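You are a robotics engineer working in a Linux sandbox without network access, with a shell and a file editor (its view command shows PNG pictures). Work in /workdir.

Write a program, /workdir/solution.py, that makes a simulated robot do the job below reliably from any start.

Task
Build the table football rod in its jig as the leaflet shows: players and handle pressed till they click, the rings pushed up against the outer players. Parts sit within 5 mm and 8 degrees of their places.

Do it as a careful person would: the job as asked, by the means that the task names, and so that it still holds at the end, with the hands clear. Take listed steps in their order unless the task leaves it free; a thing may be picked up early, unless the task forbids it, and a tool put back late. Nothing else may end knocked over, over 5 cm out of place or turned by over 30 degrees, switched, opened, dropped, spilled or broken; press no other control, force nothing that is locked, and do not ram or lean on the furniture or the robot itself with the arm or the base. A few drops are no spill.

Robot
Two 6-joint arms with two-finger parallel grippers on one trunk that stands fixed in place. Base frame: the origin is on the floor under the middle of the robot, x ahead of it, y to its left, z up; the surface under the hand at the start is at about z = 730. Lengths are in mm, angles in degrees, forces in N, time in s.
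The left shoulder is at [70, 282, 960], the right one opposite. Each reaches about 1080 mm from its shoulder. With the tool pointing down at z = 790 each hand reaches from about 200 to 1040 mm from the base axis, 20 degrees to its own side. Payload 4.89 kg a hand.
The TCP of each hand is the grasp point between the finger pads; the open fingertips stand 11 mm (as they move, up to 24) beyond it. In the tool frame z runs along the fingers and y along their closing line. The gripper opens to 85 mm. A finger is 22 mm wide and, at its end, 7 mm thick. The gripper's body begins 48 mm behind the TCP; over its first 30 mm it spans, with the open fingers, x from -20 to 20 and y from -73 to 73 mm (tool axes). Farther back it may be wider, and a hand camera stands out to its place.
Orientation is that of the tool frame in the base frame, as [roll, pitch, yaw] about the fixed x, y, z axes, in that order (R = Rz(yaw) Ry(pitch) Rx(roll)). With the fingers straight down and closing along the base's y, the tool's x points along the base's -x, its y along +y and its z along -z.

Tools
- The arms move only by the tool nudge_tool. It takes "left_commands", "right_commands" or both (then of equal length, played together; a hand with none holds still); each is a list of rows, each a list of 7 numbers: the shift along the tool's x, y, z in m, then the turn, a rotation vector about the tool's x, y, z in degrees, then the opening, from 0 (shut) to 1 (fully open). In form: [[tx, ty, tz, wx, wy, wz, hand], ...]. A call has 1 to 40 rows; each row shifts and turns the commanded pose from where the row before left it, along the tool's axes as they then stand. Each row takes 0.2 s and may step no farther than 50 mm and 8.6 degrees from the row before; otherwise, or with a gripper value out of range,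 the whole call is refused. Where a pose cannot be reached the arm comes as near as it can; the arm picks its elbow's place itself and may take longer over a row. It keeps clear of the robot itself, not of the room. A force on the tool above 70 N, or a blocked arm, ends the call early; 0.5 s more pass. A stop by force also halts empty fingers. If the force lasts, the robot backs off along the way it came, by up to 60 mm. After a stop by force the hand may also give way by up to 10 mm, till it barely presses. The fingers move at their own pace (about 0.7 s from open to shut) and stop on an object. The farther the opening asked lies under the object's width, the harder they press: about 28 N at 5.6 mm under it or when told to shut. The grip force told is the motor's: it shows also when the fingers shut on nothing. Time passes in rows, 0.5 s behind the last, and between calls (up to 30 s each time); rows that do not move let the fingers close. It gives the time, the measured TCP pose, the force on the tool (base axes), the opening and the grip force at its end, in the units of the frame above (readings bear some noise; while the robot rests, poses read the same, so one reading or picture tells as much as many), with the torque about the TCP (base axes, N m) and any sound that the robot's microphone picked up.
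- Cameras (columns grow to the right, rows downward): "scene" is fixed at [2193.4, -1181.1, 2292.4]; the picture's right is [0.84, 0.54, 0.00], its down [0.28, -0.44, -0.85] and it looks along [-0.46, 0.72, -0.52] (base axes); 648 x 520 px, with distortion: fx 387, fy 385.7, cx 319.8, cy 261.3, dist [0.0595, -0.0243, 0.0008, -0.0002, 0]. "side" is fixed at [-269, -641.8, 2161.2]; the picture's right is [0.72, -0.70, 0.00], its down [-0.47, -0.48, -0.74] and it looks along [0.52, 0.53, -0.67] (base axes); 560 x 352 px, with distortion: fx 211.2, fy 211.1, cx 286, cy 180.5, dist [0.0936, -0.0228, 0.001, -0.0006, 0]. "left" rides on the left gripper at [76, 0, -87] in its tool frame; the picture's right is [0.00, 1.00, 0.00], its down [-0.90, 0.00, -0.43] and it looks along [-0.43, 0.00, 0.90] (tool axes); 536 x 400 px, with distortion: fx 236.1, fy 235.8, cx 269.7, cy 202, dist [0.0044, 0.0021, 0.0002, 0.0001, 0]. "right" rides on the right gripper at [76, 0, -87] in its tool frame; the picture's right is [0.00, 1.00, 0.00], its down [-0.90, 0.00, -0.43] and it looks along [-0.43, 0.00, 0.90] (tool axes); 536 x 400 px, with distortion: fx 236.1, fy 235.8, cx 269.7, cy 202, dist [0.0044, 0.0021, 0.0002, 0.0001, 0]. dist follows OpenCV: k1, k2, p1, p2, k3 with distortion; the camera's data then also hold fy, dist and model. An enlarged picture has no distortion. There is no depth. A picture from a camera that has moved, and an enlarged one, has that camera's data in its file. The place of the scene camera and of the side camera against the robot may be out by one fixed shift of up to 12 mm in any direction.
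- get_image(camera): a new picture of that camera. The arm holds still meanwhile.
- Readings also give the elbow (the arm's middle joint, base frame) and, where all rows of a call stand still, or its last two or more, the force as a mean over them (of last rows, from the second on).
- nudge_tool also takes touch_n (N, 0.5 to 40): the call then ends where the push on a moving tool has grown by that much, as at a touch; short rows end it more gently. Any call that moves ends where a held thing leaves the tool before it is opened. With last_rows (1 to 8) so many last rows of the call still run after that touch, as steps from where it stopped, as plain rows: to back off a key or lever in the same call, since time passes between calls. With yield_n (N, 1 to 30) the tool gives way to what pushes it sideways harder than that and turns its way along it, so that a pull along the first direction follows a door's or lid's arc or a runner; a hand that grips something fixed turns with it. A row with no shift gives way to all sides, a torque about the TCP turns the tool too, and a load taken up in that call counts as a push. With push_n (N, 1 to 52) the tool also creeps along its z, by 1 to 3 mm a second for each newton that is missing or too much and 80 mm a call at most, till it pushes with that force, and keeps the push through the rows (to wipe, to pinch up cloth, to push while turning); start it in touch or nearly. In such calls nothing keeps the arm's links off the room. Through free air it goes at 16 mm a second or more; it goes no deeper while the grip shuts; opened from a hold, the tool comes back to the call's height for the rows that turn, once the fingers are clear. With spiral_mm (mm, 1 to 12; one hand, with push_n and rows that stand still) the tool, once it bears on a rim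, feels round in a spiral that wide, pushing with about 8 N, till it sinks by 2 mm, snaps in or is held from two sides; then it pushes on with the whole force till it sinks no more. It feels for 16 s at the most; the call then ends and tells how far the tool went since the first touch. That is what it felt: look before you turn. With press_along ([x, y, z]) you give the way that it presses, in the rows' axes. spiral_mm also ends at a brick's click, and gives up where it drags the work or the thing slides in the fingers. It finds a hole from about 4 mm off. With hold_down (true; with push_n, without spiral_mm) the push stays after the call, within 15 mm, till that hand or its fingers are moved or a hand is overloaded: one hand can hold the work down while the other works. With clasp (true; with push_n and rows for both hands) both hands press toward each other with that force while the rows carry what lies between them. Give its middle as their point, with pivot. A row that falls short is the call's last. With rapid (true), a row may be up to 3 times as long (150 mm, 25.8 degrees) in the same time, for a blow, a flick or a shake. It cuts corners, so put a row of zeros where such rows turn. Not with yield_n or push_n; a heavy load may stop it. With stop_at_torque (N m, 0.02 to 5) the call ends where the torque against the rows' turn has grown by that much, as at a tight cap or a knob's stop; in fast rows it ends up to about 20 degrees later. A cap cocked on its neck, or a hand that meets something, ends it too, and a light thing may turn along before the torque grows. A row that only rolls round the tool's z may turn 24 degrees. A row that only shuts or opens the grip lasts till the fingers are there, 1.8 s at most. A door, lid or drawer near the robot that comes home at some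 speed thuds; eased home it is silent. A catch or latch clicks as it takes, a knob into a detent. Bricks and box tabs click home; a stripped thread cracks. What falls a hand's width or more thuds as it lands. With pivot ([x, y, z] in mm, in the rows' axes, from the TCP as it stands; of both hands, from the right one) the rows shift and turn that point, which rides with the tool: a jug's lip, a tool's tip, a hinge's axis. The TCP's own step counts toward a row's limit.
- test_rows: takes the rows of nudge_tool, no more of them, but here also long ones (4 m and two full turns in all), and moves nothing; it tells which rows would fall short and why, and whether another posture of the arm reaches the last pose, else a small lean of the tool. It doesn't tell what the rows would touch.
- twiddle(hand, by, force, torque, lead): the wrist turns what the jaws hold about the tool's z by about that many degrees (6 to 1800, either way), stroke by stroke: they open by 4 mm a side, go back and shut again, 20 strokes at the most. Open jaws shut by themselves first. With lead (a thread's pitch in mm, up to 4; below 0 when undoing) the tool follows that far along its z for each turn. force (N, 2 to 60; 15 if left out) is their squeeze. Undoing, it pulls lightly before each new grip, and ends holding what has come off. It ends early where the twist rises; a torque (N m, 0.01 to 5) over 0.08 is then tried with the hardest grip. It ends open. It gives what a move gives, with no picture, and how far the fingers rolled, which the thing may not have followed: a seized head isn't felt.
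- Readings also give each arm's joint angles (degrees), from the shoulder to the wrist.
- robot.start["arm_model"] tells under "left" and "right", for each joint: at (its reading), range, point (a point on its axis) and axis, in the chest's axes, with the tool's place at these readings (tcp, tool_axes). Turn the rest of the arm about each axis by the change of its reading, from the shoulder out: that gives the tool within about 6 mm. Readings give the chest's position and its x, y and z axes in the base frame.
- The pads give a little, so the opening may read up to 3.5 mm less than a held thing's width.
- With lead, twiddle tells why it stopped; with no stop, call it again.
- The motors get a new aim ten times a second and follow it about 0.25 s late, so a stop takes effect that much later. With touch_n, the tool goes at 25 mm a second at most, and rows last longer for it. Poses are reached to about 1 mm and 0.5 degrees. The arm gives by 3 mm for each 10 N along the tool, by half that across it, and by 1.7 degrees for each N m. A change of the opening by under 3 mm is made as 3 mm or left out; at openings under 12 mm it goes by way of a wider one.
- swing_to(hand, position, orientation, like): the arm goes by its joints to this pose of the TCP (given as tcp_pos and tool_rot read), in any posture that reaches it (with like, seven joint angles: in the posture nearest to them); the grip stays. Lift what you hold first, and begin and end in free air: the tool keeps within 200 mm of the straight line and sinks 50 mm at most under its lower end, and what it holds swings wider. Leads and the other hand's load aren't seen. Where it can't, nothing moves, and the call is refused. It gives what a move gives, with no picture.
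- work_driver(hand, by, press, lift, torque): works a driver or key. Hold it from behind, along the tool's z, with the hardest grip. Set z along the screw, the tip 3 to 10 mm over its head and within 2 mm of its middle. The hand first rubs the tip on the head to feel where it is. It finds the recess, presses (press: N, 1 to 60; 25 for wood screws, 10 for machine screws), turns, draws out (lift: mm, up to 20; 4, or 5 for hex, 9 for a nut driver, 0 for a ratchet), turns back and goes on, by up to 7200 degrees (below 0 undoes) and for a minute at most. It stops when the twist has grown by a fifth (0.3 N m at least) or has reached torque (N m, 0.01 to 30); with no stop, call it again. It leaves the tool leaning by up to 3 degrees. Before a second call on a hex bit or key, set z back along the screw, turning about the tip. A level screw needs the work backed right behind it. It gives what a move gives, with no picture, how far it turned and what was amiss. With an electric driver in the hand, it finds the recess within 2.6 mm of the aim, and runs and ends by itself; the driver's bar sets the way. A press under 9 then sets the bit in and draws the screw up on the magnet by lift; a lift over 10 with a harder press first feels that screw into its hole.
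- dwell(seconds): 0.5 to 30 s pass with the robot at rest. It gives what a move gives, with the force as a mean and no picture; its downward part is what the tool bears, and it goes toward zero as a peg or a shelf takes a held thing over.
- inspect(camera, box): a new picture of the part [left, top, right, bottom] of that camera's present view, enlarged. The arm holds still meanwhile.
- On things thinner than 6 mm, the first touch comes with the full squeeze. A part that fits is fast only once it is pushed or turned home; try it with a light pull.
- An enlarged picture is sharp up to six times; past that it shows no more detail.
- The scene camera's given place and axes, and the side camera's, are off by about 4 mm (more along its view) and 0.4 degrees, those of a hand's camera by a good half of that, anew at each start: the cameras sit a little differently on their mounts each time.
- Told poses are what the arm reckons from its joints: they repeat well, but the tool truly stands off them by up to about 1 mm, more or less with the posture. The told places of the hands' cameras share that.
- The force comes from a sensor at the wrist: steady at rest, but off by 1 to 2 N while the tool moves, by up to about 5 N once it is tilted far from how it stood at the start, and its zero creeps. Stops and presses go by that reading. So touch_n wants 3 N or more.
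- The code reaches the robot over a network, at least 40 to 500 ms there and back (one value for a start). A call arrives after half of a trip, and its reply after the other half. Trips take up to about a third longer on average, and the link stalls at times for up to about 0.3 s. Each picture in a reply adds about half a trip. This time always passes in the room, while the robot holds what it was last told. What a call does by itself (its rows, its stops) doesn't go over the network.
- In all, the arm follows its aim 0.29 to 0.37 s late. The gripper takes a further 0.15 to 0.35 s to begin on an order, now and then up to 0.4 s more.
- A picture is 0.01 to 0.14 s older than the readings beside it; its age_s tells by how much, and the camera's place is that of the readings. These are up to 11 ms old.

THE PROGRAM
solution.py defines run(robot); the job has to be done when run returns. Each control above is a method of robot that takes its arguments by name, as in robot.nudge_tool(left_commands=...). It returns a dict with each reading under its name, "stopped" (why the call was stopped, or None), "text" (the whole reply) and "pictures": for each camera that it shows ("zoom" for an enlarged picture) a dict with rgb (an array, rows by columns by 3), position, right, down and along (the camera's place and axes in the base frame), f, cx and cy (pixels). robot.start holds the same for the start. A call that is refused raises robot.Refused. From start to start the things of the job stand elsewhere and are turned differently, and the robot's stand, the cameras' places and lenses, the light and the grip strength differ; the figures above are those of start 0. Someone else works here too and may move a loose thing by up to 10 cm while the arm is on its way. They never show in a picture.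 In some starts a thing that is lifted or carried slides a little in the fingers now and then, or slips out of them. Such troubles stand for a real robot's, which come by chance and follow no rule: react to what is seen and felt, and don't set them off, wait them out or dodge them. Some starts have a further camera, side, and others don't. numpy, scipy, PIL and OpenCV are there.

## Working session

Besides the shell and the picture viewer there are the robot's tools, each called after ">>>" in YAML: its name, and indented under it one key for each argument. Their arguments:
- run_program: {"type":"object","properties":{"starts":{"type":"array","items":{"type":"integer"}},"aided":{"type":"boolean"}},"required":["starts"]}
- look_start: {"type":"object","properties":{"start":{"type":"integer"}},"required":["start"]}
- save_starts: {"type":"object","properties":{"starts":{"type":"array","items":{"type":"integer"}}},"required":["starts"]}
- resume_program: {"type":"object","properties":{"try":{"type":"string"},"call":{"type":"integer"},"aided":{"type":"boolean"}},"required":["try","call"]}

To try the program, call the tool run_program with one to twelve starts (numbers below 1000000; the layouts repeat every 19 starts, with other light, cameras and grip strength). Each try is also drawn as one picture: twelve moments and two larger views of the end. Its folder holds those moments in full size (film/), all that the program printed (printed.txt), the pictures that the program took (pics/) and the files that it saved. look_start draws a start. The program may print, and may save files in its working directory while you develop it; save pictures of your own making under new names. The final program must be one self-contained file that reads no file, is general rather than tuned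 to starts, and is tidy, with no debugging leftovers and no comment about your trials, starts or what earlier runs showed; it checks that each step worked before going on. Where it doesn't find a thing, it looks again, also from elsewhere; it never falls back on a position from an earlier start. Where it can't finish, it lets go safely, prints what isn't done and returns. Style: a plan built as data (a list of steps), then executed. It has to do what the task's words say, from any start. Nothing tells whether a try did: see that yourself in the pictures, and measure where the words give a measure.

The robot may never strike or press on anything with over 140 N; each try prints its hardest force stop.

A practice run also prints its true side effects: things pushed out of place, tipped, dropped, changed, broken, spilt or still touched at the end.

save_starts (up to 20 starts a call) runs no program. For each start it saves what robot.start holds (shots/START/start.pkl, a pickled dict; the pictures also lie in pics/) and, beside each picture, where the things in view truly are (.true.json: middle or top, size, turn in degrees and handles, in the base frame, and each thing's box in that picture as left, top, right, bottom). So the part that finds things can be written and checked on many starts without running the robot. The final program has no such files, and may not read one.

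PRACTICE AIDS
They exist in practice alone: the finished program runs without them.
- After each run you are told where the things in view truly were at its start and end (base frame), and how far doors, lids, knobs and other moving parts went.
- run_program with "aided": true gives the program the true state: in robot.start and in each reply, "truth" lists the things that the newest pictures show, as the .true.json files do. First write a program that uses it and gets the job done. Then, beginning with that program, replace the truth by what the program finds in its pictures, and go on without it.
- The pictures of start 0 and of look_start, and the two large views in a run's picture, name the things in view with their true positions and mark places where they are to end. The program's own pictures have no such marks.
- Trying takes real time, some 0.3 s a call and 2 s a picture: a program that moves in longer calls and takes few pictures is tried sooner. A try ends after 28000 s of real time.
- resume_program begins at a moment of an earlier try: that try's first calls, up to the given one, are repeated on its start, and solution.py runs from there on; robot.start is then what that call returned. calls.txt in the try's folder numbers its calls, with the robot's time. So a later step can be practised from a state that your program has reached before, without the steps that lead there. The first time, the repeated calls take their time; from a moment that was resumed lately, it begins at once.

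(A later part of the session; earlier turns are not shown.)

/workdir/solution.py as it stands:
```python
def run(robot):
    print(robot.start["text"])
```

View /workdir/v/a.png

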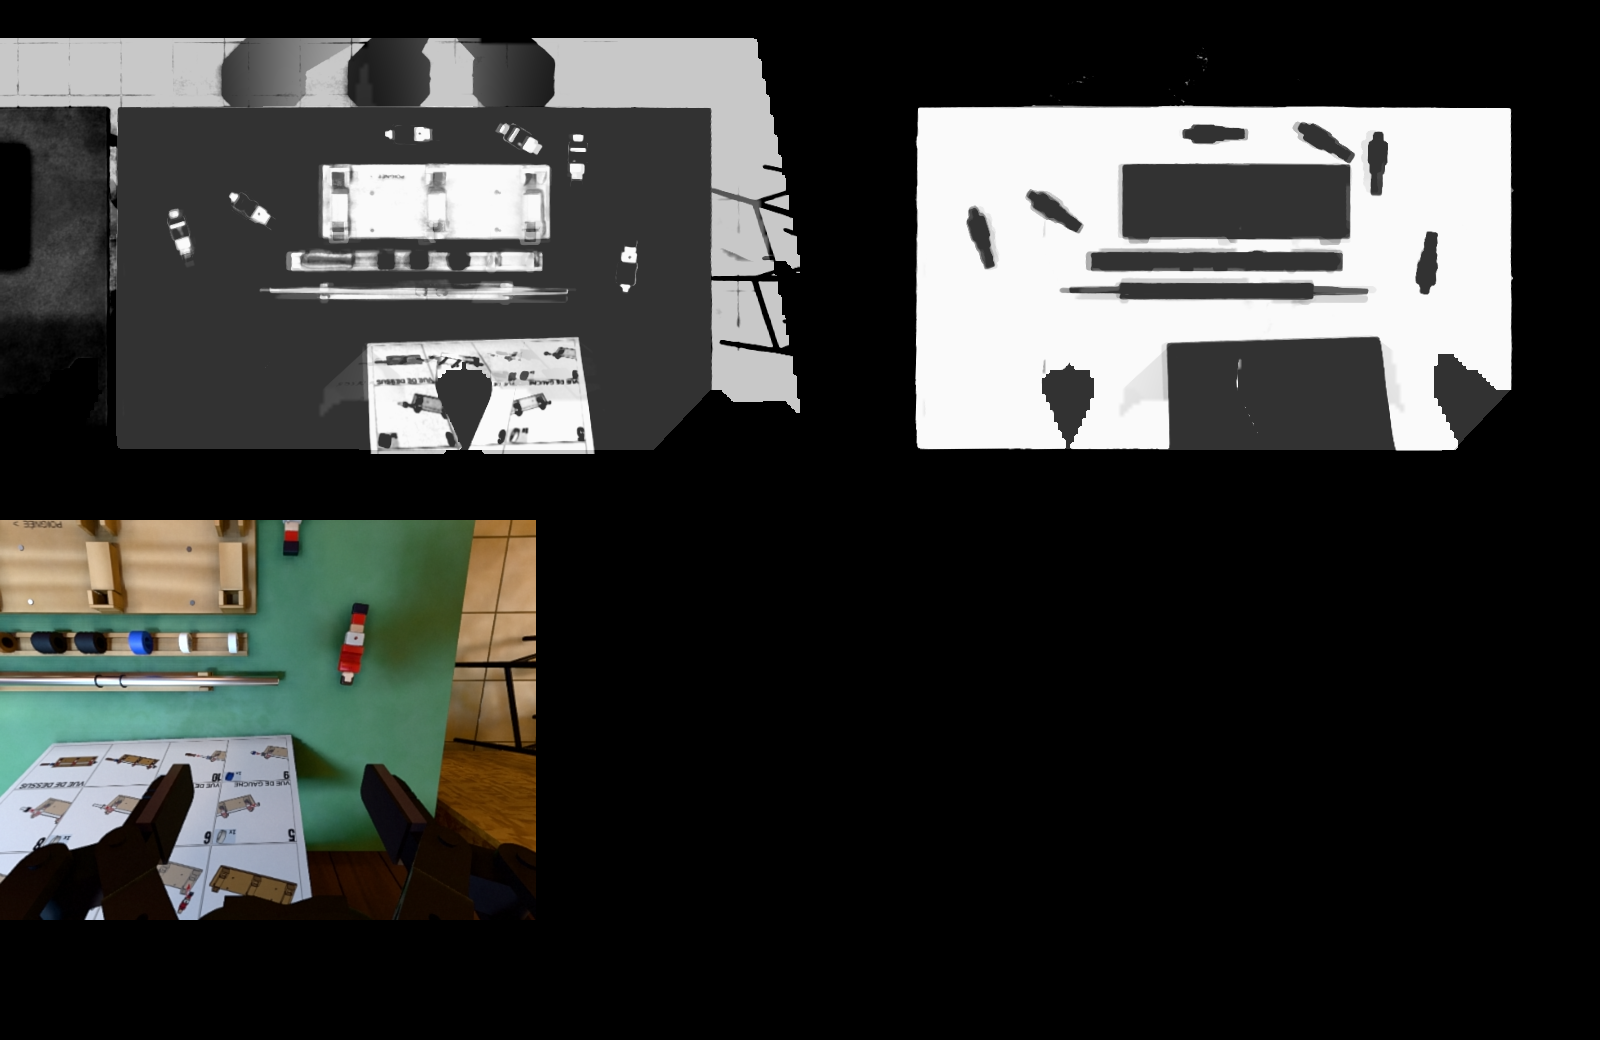

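```bash
cd /workdir && bash build.sh && wc -l src/*.py solution.py && cat build.sh && cat src/p0_pose.py src/p1_shape.py
```

```text
1310 solution.py
   102 src/dbg.py
   173 src/old_rest.py
    71 src/p0_pose.py
   174 src/p1_shape.py
   153 src/p2_picture.py
   104 src/p3_sight.py
    92 src/p4_parts.py
   145 src/p5_arm.py
   408 src/p6_job.py
    61 src/p7_plan.py
    58 src/x_arm0.py
  1310 solution.py
  2851 total
cd /workdir; cat src/p[0-7]_*.py src/dbg.py > solution.py; python3 -c "import ast;ast.parse(open('solution.py').read())"; python3 -m pyflakes solution.py 2>/dev/null; wc -l solution.py
from dataclasses import dataclass
from functools import cached_property
from itertools import islice, product

import cv2
import numpy as np
from scipy.spatial.transform import Rotation

TABLE = 730.0
BOARD, PEDESTAL, AXIS = 12.0, 31.0, 45.0    # heights in the jig
NESTS = (190, 0, -190)                      # along the jig, from left to right
GROOVE = 20.0                               # from a shell's origin toward its head
COLLARS = 35.0                              # from the rod's middle to the middle between its collars


# ------------------------------------------------------------------ poses

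def frame(shift=(0, 0, 0), turn=(0, 0, 0)):
    """A 4x4 pose from a shift (mm) and a rotation vector (degrees)."""
    pose = np.eye(4)
    pose[:3, :3] = cv2.Rodrigues(np.radians(np.asarray(turn, float)))[0]
    pose[:3, 3] = shift
    return pose


def level(position, yaw=0.0):
    return frame(position, (0, 0, yaw))


def tool_pose(position, yaw=0.0, tilt=0.0):
    """Fingers down and the camera looking toward `yaw`; a positive tilt swings the camera in over the fingers."""
    return level(position, yaw) @ frame(turn=(0, 180 + tilt, 0))


def raised(pose, by):
    return frame((0, 0, by)) @ pose


def inverse(pose):
    return np.linalg.inv(pose)


def carry(pose, points):
    return np.asarray(points, float) @ pose[:3, :3].T + pose[:3, 3]


def turn_of(pose):
    return Rotation.from_matrix(pose[:3, :3]).as_rotvec(degrees=True)


def yaw_of(pose):
    return np.degrees(np.arctan2(-pose[0, 1], pose[1, 1]))


def distance(a, b):
    return np.linalg.norm(a[:3, 3] - b[:3, 3])


def slight(change, size):
    """Whether a change of pose is under so many mm and degrees."""
    return max(np.linalg.norm(change[:3, 3]), np.linalg.norm(turn_of(change))) < size


def unit(vectors):
    return vectors / np.maximum(np.linalg.norm(vectors, axis=-1, keepdims=True), 1e-9)


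def dot(a, b):
    return (a * b).sum(-1)


# ------------------------------------------------------------------ shapes

class Shape:
    """Short edges to match in pictures, and the solids that hide things or stand in their way."""

    def __init__(self, contrast=0.1):
        self.contrast = contrast          # the step in log colour that its edges are sure to make
        self.edges = np.zeros((0, 14))    # both ends, the normals of both faces, rounding, shows as a crease
        self.solids = np.zeros((0, 7))    # low corner, high corner, largest radius about x

    def edge(self, a, b, normals, rounding=0.0, crease=False, piece=8.0):
        cuts = np.linspace(a, b, max(1, round(np.linalg.norm(np.subtract(b, a)) / piece)) + 1)
        pieces = [np.r_[p, q, normals[0], normals[1], rounding, crease] for p, q in zip(cuts, cuts[1:])]
        self.edges = np.vstack([self.edges, *pieces])

    def solid(self, low, high, radius=np.inf):
        self.solids = np.vstack([self.solids, np.r_[low, high, radius]])
        return self

    def box(self, xs, ys, zs, rounding, creases=False, piece=8.0):
        low, high = np.array([sorted(xs), sorted(ys), sorted(zs)], float).T
        inner, axes = (low + rounding, high - rounding), np.eye(3)
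        for i, j in ((1, 2), (0, 2), (0, 1)):
            for si, sj in ((0, 0), (0, 1), (1, 0), (1, 1)):
                a, b = inner[0].copy(), inner[1].copy()
                a[i] = b[i] = inner[si][i]
                a[j] = b[j] = inner[sj][j]
                self.edge(a, b, (axes[i] * (2 * si - 1), axes[j] * (2 * sj - 1)), rounding, creases, piece)
        return self.solid(low + 0.3 * (1 + rounding), high - 0.3 * (1 + rounding))

    def mark(self, corners):
        """A flat, upward-facing polygon of another colour."""
        for a, b in zip(corners, np.roll(corners, -1, axis=0)):
            self.edge(a, b, ((0, 0, 1), (0, 0, 1)), crease=True)
        return self

    def dot_mark(self, centre, radius):
        angles = np.arange(8) * np.pi / 4
        return self.mark(centre + 1.04 * radius * np.stack([np.cos(angles), np.sin(angles), 0 * angles], 1))

    def lathe(self, profile, creases=(), piece=8.0, sides=36):
        """A body turned about x; the profile's (x, radius) points run over the outside from low x to high x."""
        angles = np.arange(sides + 1) * 2 * np.pi / sides
        spokes = np.stack([0 * angles, np.cos(angles), np.sin(angles)], 1) * 2 / (1 + np.cos(np.pi / sides))
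        middles, axis, faces = unit(spokes[1:] + spokes[:-1]), np.eye(3)[0], []
        for (x0, r0), (x1, r1) in zip(profile, profile[1:]):
            faces.append(unit(middles * (x1 - x0) - axis * (r1 - r0)))
            if x1 - x0 > 1.5:
                self.solid((x0 + 0.01, -r0, -r0), (x1 - 0.01, r0, r0), min(r0, r1) - 0.4)
                for k in range(sides):
                    self.edge(axis * x0 + spokes[k] * r0, axis * x1 + spokes[k] * r1,
                              (faces[-1][k - 1], faces[-1][k]), piece=piece)
        for n, (x, r) in enumerate(profile[1:-1]):
            for k in range(sides):
                self.edge(axis * x + spokes[k] * r, axis * x + spokes[k + 1] * r,
                          (faces[n][k], faces[n + 1][k]), crease=n + 1 in creases)
        return self

    def outline(self, eye):
        """Both ends of the edges that show from the eye."""
        a, b, first, second = (self.edges[:, k:k + 3] for k in (0, 3, 6, 9))
        sight = unit(eye - (a + b) / 2)
        facing = np.stack([dot(first, sight), dot(second, sight)])
        shown = (facing.prod(0) < 0) | ((facing.min(0) > 0.1) & (self.edges[:, 13] > 0))
        outward = unit(np.cross(b - a, sight))
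        outward *= (np.sign(dot(outward, first + second)) * self.edges[:, 12])[:, None]
        return np.stack([a + outward, b + outward])[:, shown]

    def cuts(self, starts, ends):
        """Which of the straight stretches pass through a solid."""
        start, ray = starts[:, None], (ends - starts)[:, None] + 1e-9
        low, high = (self.solids[:, :3] - start) / ray, (self.solids[:, 3:6] - start) / ray
        enter = np.maximum(np.minimum(low, high).max(-1), 0)
        leave = np.minimum(np.maximum(low, high).min(-1), 1)
        start, ray = start[..., 1:], ray[..., 1:]
        nearest = np.clip(-dot(start, ray) / dot(ray, ray), enter, leave)
        off_axis = np.linalg.norm(start + nearest[..., None] * ray, axis=-1)
        return ((enter < leave) & (off_axis < self.solids[:, 6])).any(1)


def blocked(starts, ends, things):
    """Which stretches pass through one of the things."""
    hit = np.zeros(len(starts), bool)
    for thing in things:
        hit |= thing.kind.shape.cuts(carry(inverse(thing.pose), starts), carry(inverse(thing.pose), ends))
    return hit


def fingertip(opening):
    """How far the fingertips stand beyond the TCP."""
    return float(np.interp(opening, [0, 25, 35, 51, 70, 85], [24.1, 24.0, 23.5, 21.0, 16.5, 11.3]))


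def gripper_shape(opening):
    shape, tip, pad = Shape(), fingertip(opening), opening / 2
    for x, ys, zs in ((12, (pad - 0.5, pad + 9), (tip - 45, tip + 0.5)),
                      (12, (pad, pad + 15), (tip - 45, tip - 12)),
                      (15, (pad, pad + 23), (-60, tip - 30)),
                      (21, (pad, pad + 33), (-60, tip - 42)),
                      (21, (pad / 2, max(pad + 33, 60)), (-60, min(tip - 58, -40)))):
        shape.solid((-x, ys[0], zs[0]), (x, ys[1], zs[1])).solid((-x, -ys[1], zs[0]), (x, -ys[0], zs[1]))
    return shape.solid((-21, -60, -80), (21, 60, -48)).solid((-38, -70, -140), (38, 70, -72))


def hand_points(opening):
    """Points all over the leading faces of the gripper, its camera and the wrist."""
    boxes = gripper_shape(opening).solid((38, -30, -140), (105, 30, -70)).solid((-60, -60, -260), (60, 60, -140)).solids
    return np.array([(x, y, box[5]) for box in boxes
                     for x in np.linspace(box[0], box[3], int(box[3] - box[0]) // 9 + 2)
                     for y in np.linspace(box[1], box[4], int(box[4] - box[1]) // 9 + 2)])


def leaflet_shape():
    """A tent card; the origin lies at the middle of its front foot."""
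    shape = Shape()
    for z in range(0, 265, 15):
        shape.solid((0.364 * z - 3, -215, z), (196 - 0.364 * z, 215, z + 15))
    return shape


def jig_shape():
    """x runs toward the players' heads and y to the left, from the table under the middle player."""
    shape = Shape().box((-75, 69.5), (-224.8, 224.8), (0, BOARD), 0.7, piece=16)
    for y in NESTS:
        shape.box((-20.1, 42.6), (y - 16.25, y + 16.25), (2, PEDESTAL), 0.1, creases=True, piece=11)
        for back, end, mouth, half in ((-71.2, -64.6, -36.6, 12.85), (69.3, 65, 45.9, 11)):
            shape.box((end, back), (y - half - 6.9, y + half + 6.9), (2, 40), 0.7, piece=12)
            for side in (-1, 1):
                shape.box((end, mouth), (y + side * half, y + side * (half + 6.9)), (2, 40), 0.7, piece=12)
    for x, y in product((-20.4, 54.6), (-125, 125)):
        shape.dot_mark((x, y, BOARD + 0.8), 4)
    return shape


def shell_shape(front):
    """x runs from the boot to the head; the origin lies under the foot of the shirt."""
    shape, cuts = Shape(), (-63.2, -47.75, -31.85, -20, 0, 43, 64.7)
    halves, roundings = (11.9, 9.9, 10.5, 14, 17.05, 9.5), (1.3, 2, 2.1, 2.4, 3.1, 3)
    depths = (12.7, 8.9, 9.1, 14, 14, 9.4) if front else (9.4, 8.9, 8.6, 14, 14, 8.8)
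    for xs, half, depth, rounding in zip(zip(cuts, cuts[1:]), halves, depths, roundings):
        shape.box(xs, (-half, half), (0, depth) if front else (14 - depth, 14), rounding, piece=7)
    x, _, z = shape.edges[:, :3].T / 2 + shape.edges[:, 3:6].T / 2
    shape.edges = shape.edges[(np.abs(x - GROOVE) > 10) | ((z > 7) == front)]
    if front:
        return shape.mark([(23.85, -14.5, 14.1), (31, -14.5, 14.1), (31, 14.5, 14.1), (23.85, 14.5, 14.1)])
    for x in (GROOVE - 8.3, GROOVE + 8.3):
        shape.edge((x, -14, 14), (x, 14, 14), ((0, 0, 1), (0, 0, 1)), crease=True)
    return shape.dot_mark((-10.2, 0, 17), 2.3)


def ring_shape(bore, profile):
    first, last = profile[0][0], profile[-1][0]
    return Shape().lathe([(first + 1, bore), (first, bore), *profile, (last, bore), (last - 1, bore)],
                         creases=(1, len(profile) + 2), piece=5)


def bevelled(radius, half):
    return [(-half, radius - 0.75), (0.75 - half, radius), (half - 0.75, radius), (half, radius - 0.75)]


def rod_shape():
    """The collars lie toward -x."""
    shape = Shape(0.03).lathe([(-300, 0), (-300, 6.8), (-298, 8), (298, 8), (300, 6.8), (300, 0)], piece=12)
    for x in (-COLLARS - 19.25, -COLLARS + 19.25):
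        shape.lathe([(x - 1, 8), (x - 1, 10.5), (x + 1, 10.5), (x + 1, 8)])
    return shape


def handle_shape():
    """The mouth lies toward -x."""
    return Shape().lathe([(-49, 8.4), (-49.9, 8.4), (-49.9, 15), (-47, 16.2), (-41.6, 16.05), (-34, 13.6), (10, 16.15),
                          (25, 16.2), (40.5, 15.8), (47.4, 13.8), (49.9, 12.3), (49.9, 0)], creases=(1,), piece=6)
```

```bash
cd /workdir && cat src/p2_picture.py src/p3_sight.py
```

```text
# ------------------------------------------------------------------ matching shapes to pictures

def ramp(value, low, high):
    return np.clip((value - low) / (high - low), 0, 1)


def colour_shares(rgb):
    """How much each pixel looks like each material, judged against the green of the table so that light cancels."""
    red, green, blue = np.moveaxis(np.log(cv2.GaussianBlur(rgb, (0, 0), 0.7) + 8), -1, 0)
    table = (green - red > 0.15) & (green - blue > 0.03) & (green > np.log(45))
    a, b, light = (value - (np.median(value[table]) if table.sum() > 500 else usual)
                   for value, usual in ((red - green, -0.35), (blue - green, -0.22), (green, np.log(135))))
    hue, shade = a + 0.33 * b, light - 1.1 * b    # both stay the same in a shadow
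    green = ramp(hue, 0.32, 0.18) * ramp(b, 0.3, 0.15)
    shares = {"green": green,
              "other": 1 - green,
              "red": ramp(hue, 0.75, 1.15) * ramp(light + a, -0.6, -0.2),
              "white": ramp(light + 2 * b, -0.1, 1.1) * ramp(hue, 0.1, 0.25) * ramp(hue, 0.9, 0.6),
              "black": ramp(light + np.maximum(np.maximum(a - 0.45, b - 0.25), 0), -0.25, -0.65) * ramp(shade, -0.5, -0.9),
              "blue": ramp(b - a, 0.35, 0.65),
              "wood": ramp(hue, 0.2, 0.35) * ramp(hue, 1.1, 0.85) * ramp(shade, -0.5, -0.1),
              "brown": ramp(hue, 0.35, 0.5) * ramp(hue, 1.4, 1.1) * ramp(shade, 0.3, -0.4) * ramp(shade, -1.3, -0.9)}
    return {name: np.float32(share) for name, share in shares.items()}


class Picture:
    """A hand camera's picture. `mount` is the camera's offset from its told place, shared by all its pictures."""

    def __init__(self, data, mount, gripper):
        self.rgb = np.asarray(data["rgb"], np.float32)
        self.told = frame(data["position"])
        axes = np.column_stack([data["right"], data["down"], data["along"]])
        self.told[:3, :3] = Rotation.from_matrix(axes).as_matrix()
        self.mount, self.gripper = mount, gripper
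        self.focal = np.array([data["f"], data.get("fy", data["f"])], float)
        self.centre = np.array([data["cx"], data["cy"]], float)
        self.dist = data.get("dist", np.zeros(5))
        self.tone = cv2.GaussianBlur(np.log(self.rgb + 25), (0, 0), 0.7)

    @cached_property
    def colours(self):
        return colour_shares(self.rgb)

    @property
    def pose(self):
        return self.told @ self.mount

    def project(self, points):
        local = carry(inverse(self.pose), points)
        x, y = np.moveaxis(local[..., :2] / np.maximum(local[..., 2:], 1), -1, 0)
        k1, k2, p1, p2, k3 = self.dist
        r2 = np.minimum(x * x + y * y, 2.2)
        scale = 1 + r2 * (k1 + r2 * (k2 + r2 * k3))
        bent = np.stack([x * scale + 2 * p1 * x * y + p2 * (r2 + 2 * x * x),
                         y * scale + 2 * p2 * x * y + p1 * (r2 + 2 * y * y)], -1)
        return self.centre + self.focal * bent

    def sees(self, points, hiders=()):
        pixels = self.project(points)
        seen = ((pixels > 2) & (pixels < np.array(self.rgb.shape[1::-1]) - 3)).all(-1)
        seen[seen] = ~blocked(points[seen], self.pose[:3, 3], [self.gripper, *hiders])
        return seen

    @staticmethod
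    def sample(image, pixels):
        flat = pixels.reshape(-1, pixels.shape[-2], 2).astype(np.float32)
        values = cv2.remap(image, flat, None, cv2.INTER_LINEAR, borderMode=cv2.BORDER_REPLICATE)
        return values.reshape(*pixels.shape[:-1], -1)

    def visible_edges(self, thing, hiders):
        a, b = carry(thing.pose, thing.kind.shape.outline(carry(inverse(thing.pose), self.pose[:3, 3])))
        hiders = [thing, *hiders]
        keep = self.sees(0.8 * a + 0.2 * b, hiders) & self.sees(0.2 * a + 0.8 * b, hiders)
        keep &= np.linalg.norm(self.project(a) - self.project(b), axis=1) > 1
        return a[keep], b[keep]

    def across_edges(self, a, b, pose, offsets, width):
        """The step in colour at offsets (mm) across each edge a-b, the size of a pixel there, and how the
        edge's offset changes with small moves of the shape at `pose` and of the camera."""
        middle, pa, pb = (a + b) / 2, self.project(a), self.project(b)
        normal = unit(pb - pa)[:, ::-1] * [1, -1]
        pixel = np.maximum(carry(inverse(self.pose), middle)[:, 2], 30) / self.focal[0]
        line = pa[:, None] + np.linspace(0.1, 0.9, 7)[:, None] * (pb - pa)[:, None]
        grid = line[:, :, None] + offsets[:, None] * (normal / pixel[:, None])[:, None, None]
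        reach = (np.maximum(0.7, width / pixel)[:, None] * normal)[:, None, None]
        step = (self.sample(self.tone, grid + reach) - self.sample(self.tone, grid - reach)).mean(1)
        moves = [about @ frame(d[:3], d[3:]) @ inverse(about)
                 for about, size in ((pose, 0.01), (self.pose, -0.01)) for d in np.eye(6) * size]
        slopes = [dot(self.project(carry(move, middle)) - self.project(middle), normal) * pixel / 0.01 for move in moves]
        return np.linalg.norm(step, axis=-1), pixel, np.stack(slopes, 1)


def locate(pictures, kind, guess, loose, hiders=(), loose_mount=(0, 0, 0, 0, 0, 0)):
    """Matches a shape's edges, starting from a guess with the spreads `loose` (mm and degrees, in its own axes).

    Gives the pose and the share of edges that are borne out. With `loose_mount` it also corrects the camera's mount.
    """
    spread, state = np.r_[loose, loose_mount].astype(float), np.zeros(12)
    mount, chance = pictures[0].mount.copy(), np.random.default_rng(0)

    def apply():
        shift = state * spread
        pictures[0].mount[:] = mount @ frame(shift[6:9], shift[9:])
        return guess @ frame(shift[:3], shift[3:6])

    def measure(offsets, width):
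        pose = apply()
        edges = [(picture, *picture.visible_edges(Thing(kind, pose), hiders)) for picture in pictures]
        found = [picture.across_edges(a, b, pose, offsets, width) for picture, a, b in edges if len(a)]
        if sum(len(steps) for steps, _, _ in found) < 6:
            raise LookupError
        steps, pixel, slopes = (np.concatenate(values) for values in zip(*found))
        return steps / kind.shape.contrast, pixel, slopes * spread

    try:
        _, pixel, slopes = measure(np.zeros(1), 0.2)
        doubt, fine = np.sqrt((slopes ** 2).sum(1).mean()), max(0.3, 0.5 * np.median(pixel))
        for scale in (1.0, 0.5, 0.25, 0.12):
            if doubt * scale > fine:
                offsets = np.linspace(-1, 1, 61) * 3 * doubt * scale
                steps, _, slopes = measure(offsets, 0.2 + 0.15 * doubt * scale)
                tries = chance.normal(size=(4000, 12)) * scale * np.linspace(0, 1, 4000)[:, None] ** 0.2
                index = np.clip(np.rint(30 + tries @ slopes.T / (offsets[1] - offsets[0])), 0, 60).astype(int)
                score = np.log1p(np.minimum(steps, 5))[np.arange(len(steps)), index].mean(1)
                state += tries[np.argmax(score - 0.01 * (((state + tries) ** 2) * (spread > 0)).sum(1))]
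        for reach in np.array([4.0, 2.5, 2.0]) * fine:
            offsets = np.linspace(-1.3, 1.3, 27) * reach
            steps, pixel, slopes = measure(offsets, 0.2)
            found, weight = strongest_steps(steps, offsets, reach)
            noise, change = np.hypot(0.15, 0.25 * pixel), np.zeros(12)
            for softness in (3.0, 2.0, 1.5, 1.2, 1.0, 1.0):
                miss = (found - slopes @ change) / noise
                trust = 0.3 * weight / noise ** 2 / (1 + (miss / softness) ** 2)
                normal = slopes.T @ (slopes * trust[:, None]) + np.eye(12)
                change = np.linalg.solve(normal, slopes.T @ (trust * found) - state)
            state += change
    except LookupError:
        state[:] = 0
        return apply(), 0.0
    return apply(), float(np.mean(weight * (np.abs(miss) < 2.2)))


def strongest_steps(steps, offsets, reach):
    """For each edge the offset of its best peak, and how clear that is (0 to 1)."""
    inner = steps[:, 1:-1]
    peaks = (inner >= steps[:, :-2]) & (inner > steps[:, 2:])
    score = peaks * np.sqrt(np.minimum(inner, 5)) * np.exp(-0.7 * (offsets[1:-1] / reach) ** 2)
    best, rows = score.argmax(1) + 1, np.arange(len(steps))
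    before, top, after = (steps[rows, best + k] for k in (-1, 0, 1))
    between = np.clip(0.5 * (before - after) / np.minimum(before - 2 * top + after, -1e-9), -1, 1)
    return offsets[best] + between * (offsets[1] - offsets[0]), (score.max(1) > 0) * top ** 2 / (top ** 2 + 0.36)


# ------------------------------------------------------------------ spotting things by their colours

class TopView:
    """The colour shares on a level plane, averaged over the pictures so that moving shadows and glints fade."""

    CORNER, SIZE, CELL = np.array([100.0, -860.0]), (520, 800), 2.0

    def __init__(self, pictures, height):
        self.height, self.layers, self.shares = height, [], {}
        cells = np.moveaxis(np.indices(np.array(self.SIZE) // 4), 0, -1) * 4 + 1.5
        spots = np.dstack([cells * self.CELL + self.CORNER, np.full(cells.shape[:2], height)])
        for picture in pictures:
            steepness = unit(picture.pose[:3, 3] - spots)[..., 2]
            seen = steepness > 0.5
            seen[seen] = picture.sees(spots[seen])
            weight = cv2.erode(seen.astype(np.uint8), np.ones((2, 2))) * steepness ** 6
            pixels, weight = (cv2.resize(np.float32(a), self.SIZE[::-1]) for a in (picture.project(spots), weight))
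            self.layers.append((picture, pixels, weight))

    def share(self, colour):
        """NaN where no picture shows the plane."""
        if colour not in self.shares:
            total = sum(weight for _, _, weight in self.layers)
            summed = sum(weight * picture.sample(picture.colours[colour], pixels)[..., 0]
                         for picture, pixels, weight in self.layers)
            self.shares[colour] = summed / np.where(total > 0.01, total, np.nan)
        return self.shares[colour]

    def at(self, colour, points):
        cells = np.clip(np.rint((points[:, :2] - self.CORNER) / self.CELL), 0, np.subtract(self.SIZE, 1)).astype(int)
        return self.share(colour)[cells[:, 0], cells[:, 1]]

    def table(self):
        """The cells within the outline of the green top."""
        green = cv2.morphologyEx(np.uint8(self.share("green") > 0.7), cv2.MORPH_OPEN, np.ones((13, 13)))
        return cv2.fillConvexPoly(green, cv2.convexHull(cv2.findNonZero(green)), 1) > 0 if green.any() else green > 0

    def mean(self, colour, cells, points, yaw=0.0):
        """The mean share at the points of a thing that stands turned by `yaw` at each of the cells; NaN if unseen."""
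        shifts = np.rint(points @ level((0, 0, 0), yaw)[:2, :2].T / self.CELL).astype(int) @ (self.SIZE[1], 1)
        values = self.share(colour).take((cells @ (self.SIZE[1], 1))[:, None] + shifts, mode="clip")
        count = np.isfinite(values).sum(1)
        return np.where(count >= 0.5 * len(points), np.nansum(values, 1) / np.maximum(count, 1), np.nan)

    def spot(self, looks, yaws, least, within):
        """Where the looks fit, as (score, pose) pairs from the best down. A look is a colour, the points that have it,
        and groups of points that don't."""
        anchor = looks[0][1].mean(0)
        cells = np.argwhere((self.share(looks[0][0]) > 0.3) & within)
        cells = cells[(cells % max(1, int(np.sqrt(len(cells) / 6000))) == 0).all(1)]
        scores = np.zeros((len(cells), len(yaws)))
        for k, yaw in enumerate(yaws):
            for colour, inside, outsides in looks:
                there, *around = (self.mean(colour, cells, points - anchor, yaw) for points in (inside, *outsides))
                scores[:, k] += np.nan_to_num(there - np.fmax.reduce([np.zeros(len(cells)), *around])) / len(looks)
        found, best = [], scores.max(1)
        while len(cells) and best.max() > least:
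            k = best.argmax()
            pose = level([*cells[k] * self.CELL + self.CORNER, self.height], yaws[scores[k].argmax()])
            found.append((best[k], pose @ frame([*-anchor, 0])))
            best[np.linalg.norm(cells - cells[k], axis=1) * self.CELL < 25] = 0
        return found


def patch(xs, ys, counts=(4, 4)):
    return np.array([(x, y) for x in np.linspace(*xs, counts[0]) for y in np.linspace(*ys, counts[1])])


def block(colour, xs, half, ends=True):
    """The look of a block of one colour with less of it at its sides, and beyond its ends."""
    inner = (xs[0] + 3, xs[1] - 3)
    count = int(np.clip((xs[1] - xs[0]) // 8, 3, 30))
    outsides = [patch(inner, (y, y), (count, 1)) for y in (-half - 8, half + 8)]
    outsides += [patch((x, x), (4 - half, half - 4), (1, 5)) for x in (xs[0] - 9, xs[1] + 9) if ends]
    return colour, patch(inner, (3 - half, half - 3), (count, 5)), outsides


def shell_looks(front):
    stripe, chest = patch((26, 29), (-10, 10), (2, 5)), patch((35, 39), (-12, 12), (2, 5))
    return [block("red", (0, 22), 16.9, ends=False), block("white", (-20, 0), 13.9), block("red", (-47.6, -31.8), 9.9),
            block("black", (-64, -47.6), 12), ("red", chest, [patch((52, 58), (-6, 6), (2, 3))]),
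            ("red", chest, [stripe]) if front else ("red", stripe, [])]


def rod_looks():
    def line(first, last, y=0):
        return patch((first, last), (y, y), (10, 1))
    return [("other", line(-190, 190), []),
            *[("other", line(200 * s, 292 * s), [line(200 * s, 292 * s, y) for y in (-16, 16)]) for s in (-1, 1)],
            *[("other", line(286 * s, 296 * s), [line(304 * s, 314 * s)]) for s in (-1, 1)]]


def jig_looks():
    inside = [patch((-62, 58), (-212, 212), (2, 12)), patch((-40, 40), (-212, 212), (4, 2)), patch((0, 0), (-140, 140))]
    outsides = [patch((x, x), (-212, 212), (1, 12)) for x in (-86, 82)] + [patch((-62, 58), (y, y)) for y in (-237, 237)]
    return [("wood", np.vstack(inside), outsides)]


def leaflet_looks():
    return [("other", patch((8, 20), (-200, 200), (2, 20)), [patch((-6, -12), (-200, 200), (2, 20))]),
            *[("other", patch((6, 16), (185 * s, 203 * s)), [patch((0, 10), (218 * s, 232 * s))]) for s in (-1, 1)],
            ("white", patch((8, 60), (-200, 200), (4, 20)), [])]
```

```bash
cd /workdir && cat src/p4_parts.py src/p5_arm.py
```

```text
# ------------------------------------------------------------------ the things of the job

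@dataclass(eq=False)
class Kind:
    name: str
    shape: Shape
    looks: tuple = ()
    count: int = 1
    length: float = 0.0
    radius: float = 0.0       # of a part that is round about its x
    grips: tuple = ()         # x and z of the fingertips, and the width between them
    squeeze: float = 0.0      # the opening asked for while it is held


@dataclass(eq=False)
class Thing:
    kind: Kind
    pose: np.ndarray


def ring(name, colour, count, bore, profile, grip, squeeze=0.0):
    half, radius = np.max(profile, axis=0)
    return Kind(name, ring_shape(bore, profile), [block(colour, (-half, half), radius)], count, 2 * half, radius,
                (grip,), squeeze)


JIG = Kind("jig", jig_shape(), jig_looks())
LEAFLET = Kind("leaflet", leaflet_shape(), leaflet_looks())
BACK = Kind("back shell", shell_shape(False), shell_looks(False), 3, 128, grips=((-15, 3, 27.9), (20, 3, 33.9)))
FRONT = Kind("front shell", shell_shape(True), shell_looks(True), 3, 128,
             grips=((-15, 2.5, 27.9), (-34, 2.5, 20.7), (54, 2.5, 18.6)))
ROD = Kind("rod", rod_shape(), rod_looks(), 1, 600, 8, ((0, -10, 16),))
SPACER = ring("spacer", "white", 2, 9.2, bevelled(15.07, 6.06), (5.5, -7, 30))
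BUFFER = ring("buffer", "black", 2, 8.5, [(3.5 * k - 14, 16 + k % 2) for k in range(9)], (0, -8, 33.5), squeeze=29.5)
BEARING = ring("bearing", "blue", 1, 9.2, bevelled(18.05, 10.06), (2, -9, 36))
HANDLE = Kind("handle", handle_shape(), [block("brown", (-50, 50), 16), block("brown", (-50, 50), 16, ends=False)],
              1, 100, 16, ((15, -8, 31.8),))
RINGS, SHELLS = (SPACER, BUFFER, BEARING), (BACK, FRONT)
ROD_PLACE = level((GROOVE, -COLLARS, AXIS), -90)


def covered(kind, pose, things):
    """Whether the middle of a thing lies over or under one of the things."""
    points = carry(pose, [(x, y, 0) for x in np.array([-0.3, 0, 0.3]) * kind.length for y in (-7, 0, 7)])
    return blocked(points + (0, 0, 60), points - (0, 0, 60), things).mean() > 0.2


def nearest_pictures(pictures, pose, count):
    ends = carry(pose, [(-15, 0, 0), (0, 0, 0), (15, 0, 0)])
    return sorted((p for p in pictures if p.sees(ends).all()), key=lambda p: distance(p.pose, pose))[:count]


def recognise(kind, pictures, spot, hiders):
    """The best match, as pose and support, for a part that lies about where its colours were spotted."""
    if not pictures:
        return spot, 0.0
    guess = raised(spot, -12 * (kind in SHELLS))
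    turns = (0, 90) if kind in RINGS else (0, 180) if kind.radius else (0,)
    loose = (6, 4, 2, 0, 0, 1 if kind is ROD else 10 if kind.radius else 4)
    return max((locate(pictures, kind, guess @ level((0, 0, 0), turn), loose, hiders) for turn in turns),
               key=lambda match: match[1])


def find_parts(pictures, table, within, known):
    """The loose parts that the pictures show, apart from the known things."""
    views = {height: TopView(pictures, table + height) for height in (12, 20, 28)}
    found = []
    for group in ((ROD,), SHELLS, (BEARING, BUFFER), (SPACER,), (HANDLE,)):
        spots = []
        for kind in group:
            height, yaws, least = ((28, np.arange(45, 136), 0.65) if kind is ROD else
                                   (12, np.arange(0, 360, 5), 0.5) if kind in SHELLS else (20, np.arange(0, 180, 10), 0.22))
            if any(missing(kind, known) for kind in group):
                spots += [(score, kind, pose) for score, pose in views[height].spot(kind.looks, yaws, least, within)]
        hiders = known + found
        spots = [spot for spot in sorted(spots, key=lambda spot: -spot[0]) if not covered(*spot[1:], hiders[1:])]
        matches = []
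        for score, kind, spot in spots:
            if len(matches) < sum(missing(k, known) for k in group) + 3 and not covered(kind, spot, [t for _, t in matches]):
                pose, support = recognise(kind, nearest_pictures(pictures, spot, 2), spot, hiders)
                if support > 0.35:
                    matches.append((score + support, Thing(kind, pose)))
        for _, thing in sorted(matches, key=lambda match: -match[0]):
            if missing(thing.kind, known + found) and not covered(thing.kind, thing.pose, (known + found)[1:]):
                found.append(thing)
    return found


def missing(kind, things):
    return kind.count - sum(thing.kind is kind for thing in things)


# ------------------------------------------------------------------ an arm

class Trouble(Exception):
    """Something did not go as planned."""


class Arm:
    def __init__(self, robot, side):
        start = robot.start
        self.robot, self.side, self.outward = robot, side, 1 if side == "left" else -1
        self.base = np.add(start["arm_model"][side]["point"][0][:2], start["chest position"][:2])
        self.opening, self.clicks = 85.0, 0
        self.load = None          # what the fingers hold, in the tool's axes
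        self.least_width = 0.0    # under this the load is gone
        self.jig = None           # where this arm finds the jig
        self.mount = np.eye(4)
        self.read(start)
        self.aim = self.pose      # where the tool stands but for the chance error of each move
        self.camera = Picture(start["pictures"][side], self.mount, None)
        self.camera.told = inverse(self.pose) @ self.camera.told

    def read(self, reply):
        self.pose = frame(reply[self.side + "_tcp_pos"])
        self.pose[:3, :3] = Rotation.from_euler("xyz", reply[self.side + "_tool_rot"], degrees=True).as_matrix()
        self.width, self.force = reply[self.side + "_grip_width"], np.array(reply[self.side + "_wrist_force"])
        self.clicks += "snap" in reply["text"] or "click" in reply["text"]

    def held(self):
        """The load where it is now, as a list."""
        return [Thing(self.load.kind, self.pose @ self.load.pose)] if self.load else []

    def look(self, at=None, span=0.0):
        """A picture, or an enlarged one of the `span` mm around a point."""
        if at is None:
            data = self.robot.get_image(camera=self.side)["pictures"][self.side]
        else:
            point = carry(inverse(self.pose), at)
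            half = span * self.camera.focal * (1, 0.75) / np.linalg.norm(point - self.camera.pose[:3, 3])
            middle = np.clip(self.camera.project(point), half, self.camera.rgb.shape[1::-1] - half)
            box = [int(edge) for edge in (*(middle - half), *(middle + half))]
            data = self.robot.inspect(camera=self.side, box=box)["pictures"]["zoom"]
        return Picture(data, self.mount, Thing(Kind("gripper", gripper_shape(self.width)), self.pose))

    def bearing(self, pose):
        return np.degrees(np.arctan2(*(pose[:2, 3] - self.base)[::-1]))

    def heading(self, pose):
        """The tool's yaw, counted the way that the wrist can turn."""
        return self.bearing(pose) + (yaw_of(pose) - self.bearing(pose) + 180) % 360 - 180

    def reach(self, pose):
        return np.linalg.norm(pose[:2, 3] - self.base)

    def rows(self, poses, step=45.0, turn=7.5):
        """Rows through the poses in straight lines that bend only to keep away from the shoulder."""
        rows, last = [], self.aim
        for start, goal in zip([self.aim, *poses], poses):
            swing, shift = self.heading(goal) - self.heading(start), goal[:3, 3] - start[:3, 3]
            rest = turn_of(inverse(start) @ frame(turn=(0, 0, -swing)) @ goal)
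            count = int(max(np.linalg.norm(shift) / step, (abs(swing) + np.linalg.norm(rest)) / turn)) + 1
            for share in np.arange(1, count + 1) / count:
                pose = frame(turn=(0, 0, swing * share)) @ start @ frame(turn=rest * share)
                pose[:3, 3] = start[:3, 3] + shift * share
                nearest = min(self.reach(start), self.reach(goal), 330)
                pose[:2, 3] = self.base + (pose[:2, 3] - self.base) * max(1, nearest / self.reach(pose))
                rows.append(self.row(inverse(last) @ pose))
                last = pose
        return rows

    def row(self, change):
        return np.r_[change[:3, 3] / 1000, turn_of(change), self.opening / 85].tolist()

    def can_reach(self, poses):
        rows = self.rows(poses, step=300, turn=60)
        try:
            return "fall short" not in self.robot.test_rows(**{self.side + "_commands": rows})["text"]
        except self.robot.Refused:
            return False

    def play(self, rows, **options):
        """Runs the rows and tells whether they were stopped."""
        for first in range(0, len(rows), 40):
            reply = self.robot.nudge_tool(**{self.side + "_commands": rows[first:first + 40]}, **options)
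            self.read(reply)
            for row in rows[first:first + 40]:
                self.aim = self.aim @ frame(np.multiply(row[:3], 1000), row[3:6])
            miss = inverse(self.aim) @ self.pose
            trust = 1 if reply["stopped"] or not slight(miss, 1.3) else 0.35
            self.aim = self.aim @ frame(miss[:3, 3] * trust, turn_of(miss) * trust)
            if self.load and self.width < self.least_width:
                name, self.load = self.load.kind.name, None
                raise Trouble(f"the {name} slipped out of the fingers")
            if reply["stopped"]:
                return True
        return False

    def go(self, *poses, within=1.3):
        """Moves through free air, then makes up for what is left over."""
        for _ in range(3):
            if self.play(self.rows(poses)):
                raise Trouble(f"the {self.side} arm was stopped on its way")
            poses = poses[-1:]
            if slight(inverse(self.pose) @ poses[0], within):
                return
        if distance(self.pose, poses[0]) > within + 2:
            raise Trouble(f"the {self.side} arm falls short")

    def feel(self, pose, force, step=2.0):
        """Moves slowly toward the pose and tells whether the tool met something on the way."""
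        return self.play(self.rows([pose], step) + [self.row(np.eye(4))] * 2, touch_n=force)

    def press(self, direction, limit=42.0, most=21.0):
        """Presses on by small steps till a click or the limit, eases off again and tells whether it clicked."""
        step, clicks, before, steps = self.pose[:3, :3].T @ direction * 1.5, self.clicks, self.force, 0
        while self.clicks == clicks and (before - self.force) @ direction < limit and 1.5 * steps < most:
            self.play([self.row(frame(step))])
            steps += 1
        while (before - self.force) @ direction > 4 and steps:
            self.play([self.row(frame(-step))])
            steps -= 1
        return self.clicks > clicks

    def grip(self, opening):
        """Sets the fingers, anew where a stop has halted them."""
        self.opening = opening
        for _ in range(3):
            if not self.play([self.row(np.eye(4))]):
                return

    def grasp(self, load, width):
        self.grip(load.kind.squeeze)
        if load.kind.squeeze:
            self.play([self.row(np.eye(4))] * 2)
        self.least_width = load.kind.squeeze + 0.6 if load.kind.squeeze else width - 3.5
        if not self.least_width < self.width < width + 2.5:
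            note("width", self.width)
            self.grip(width + 10)
            raise Trouble(f"the fingers missed the {load.kind.name}")
        self.load = load

    def release(self):
        self.load = None
        self.grip(self.width + 10)
```

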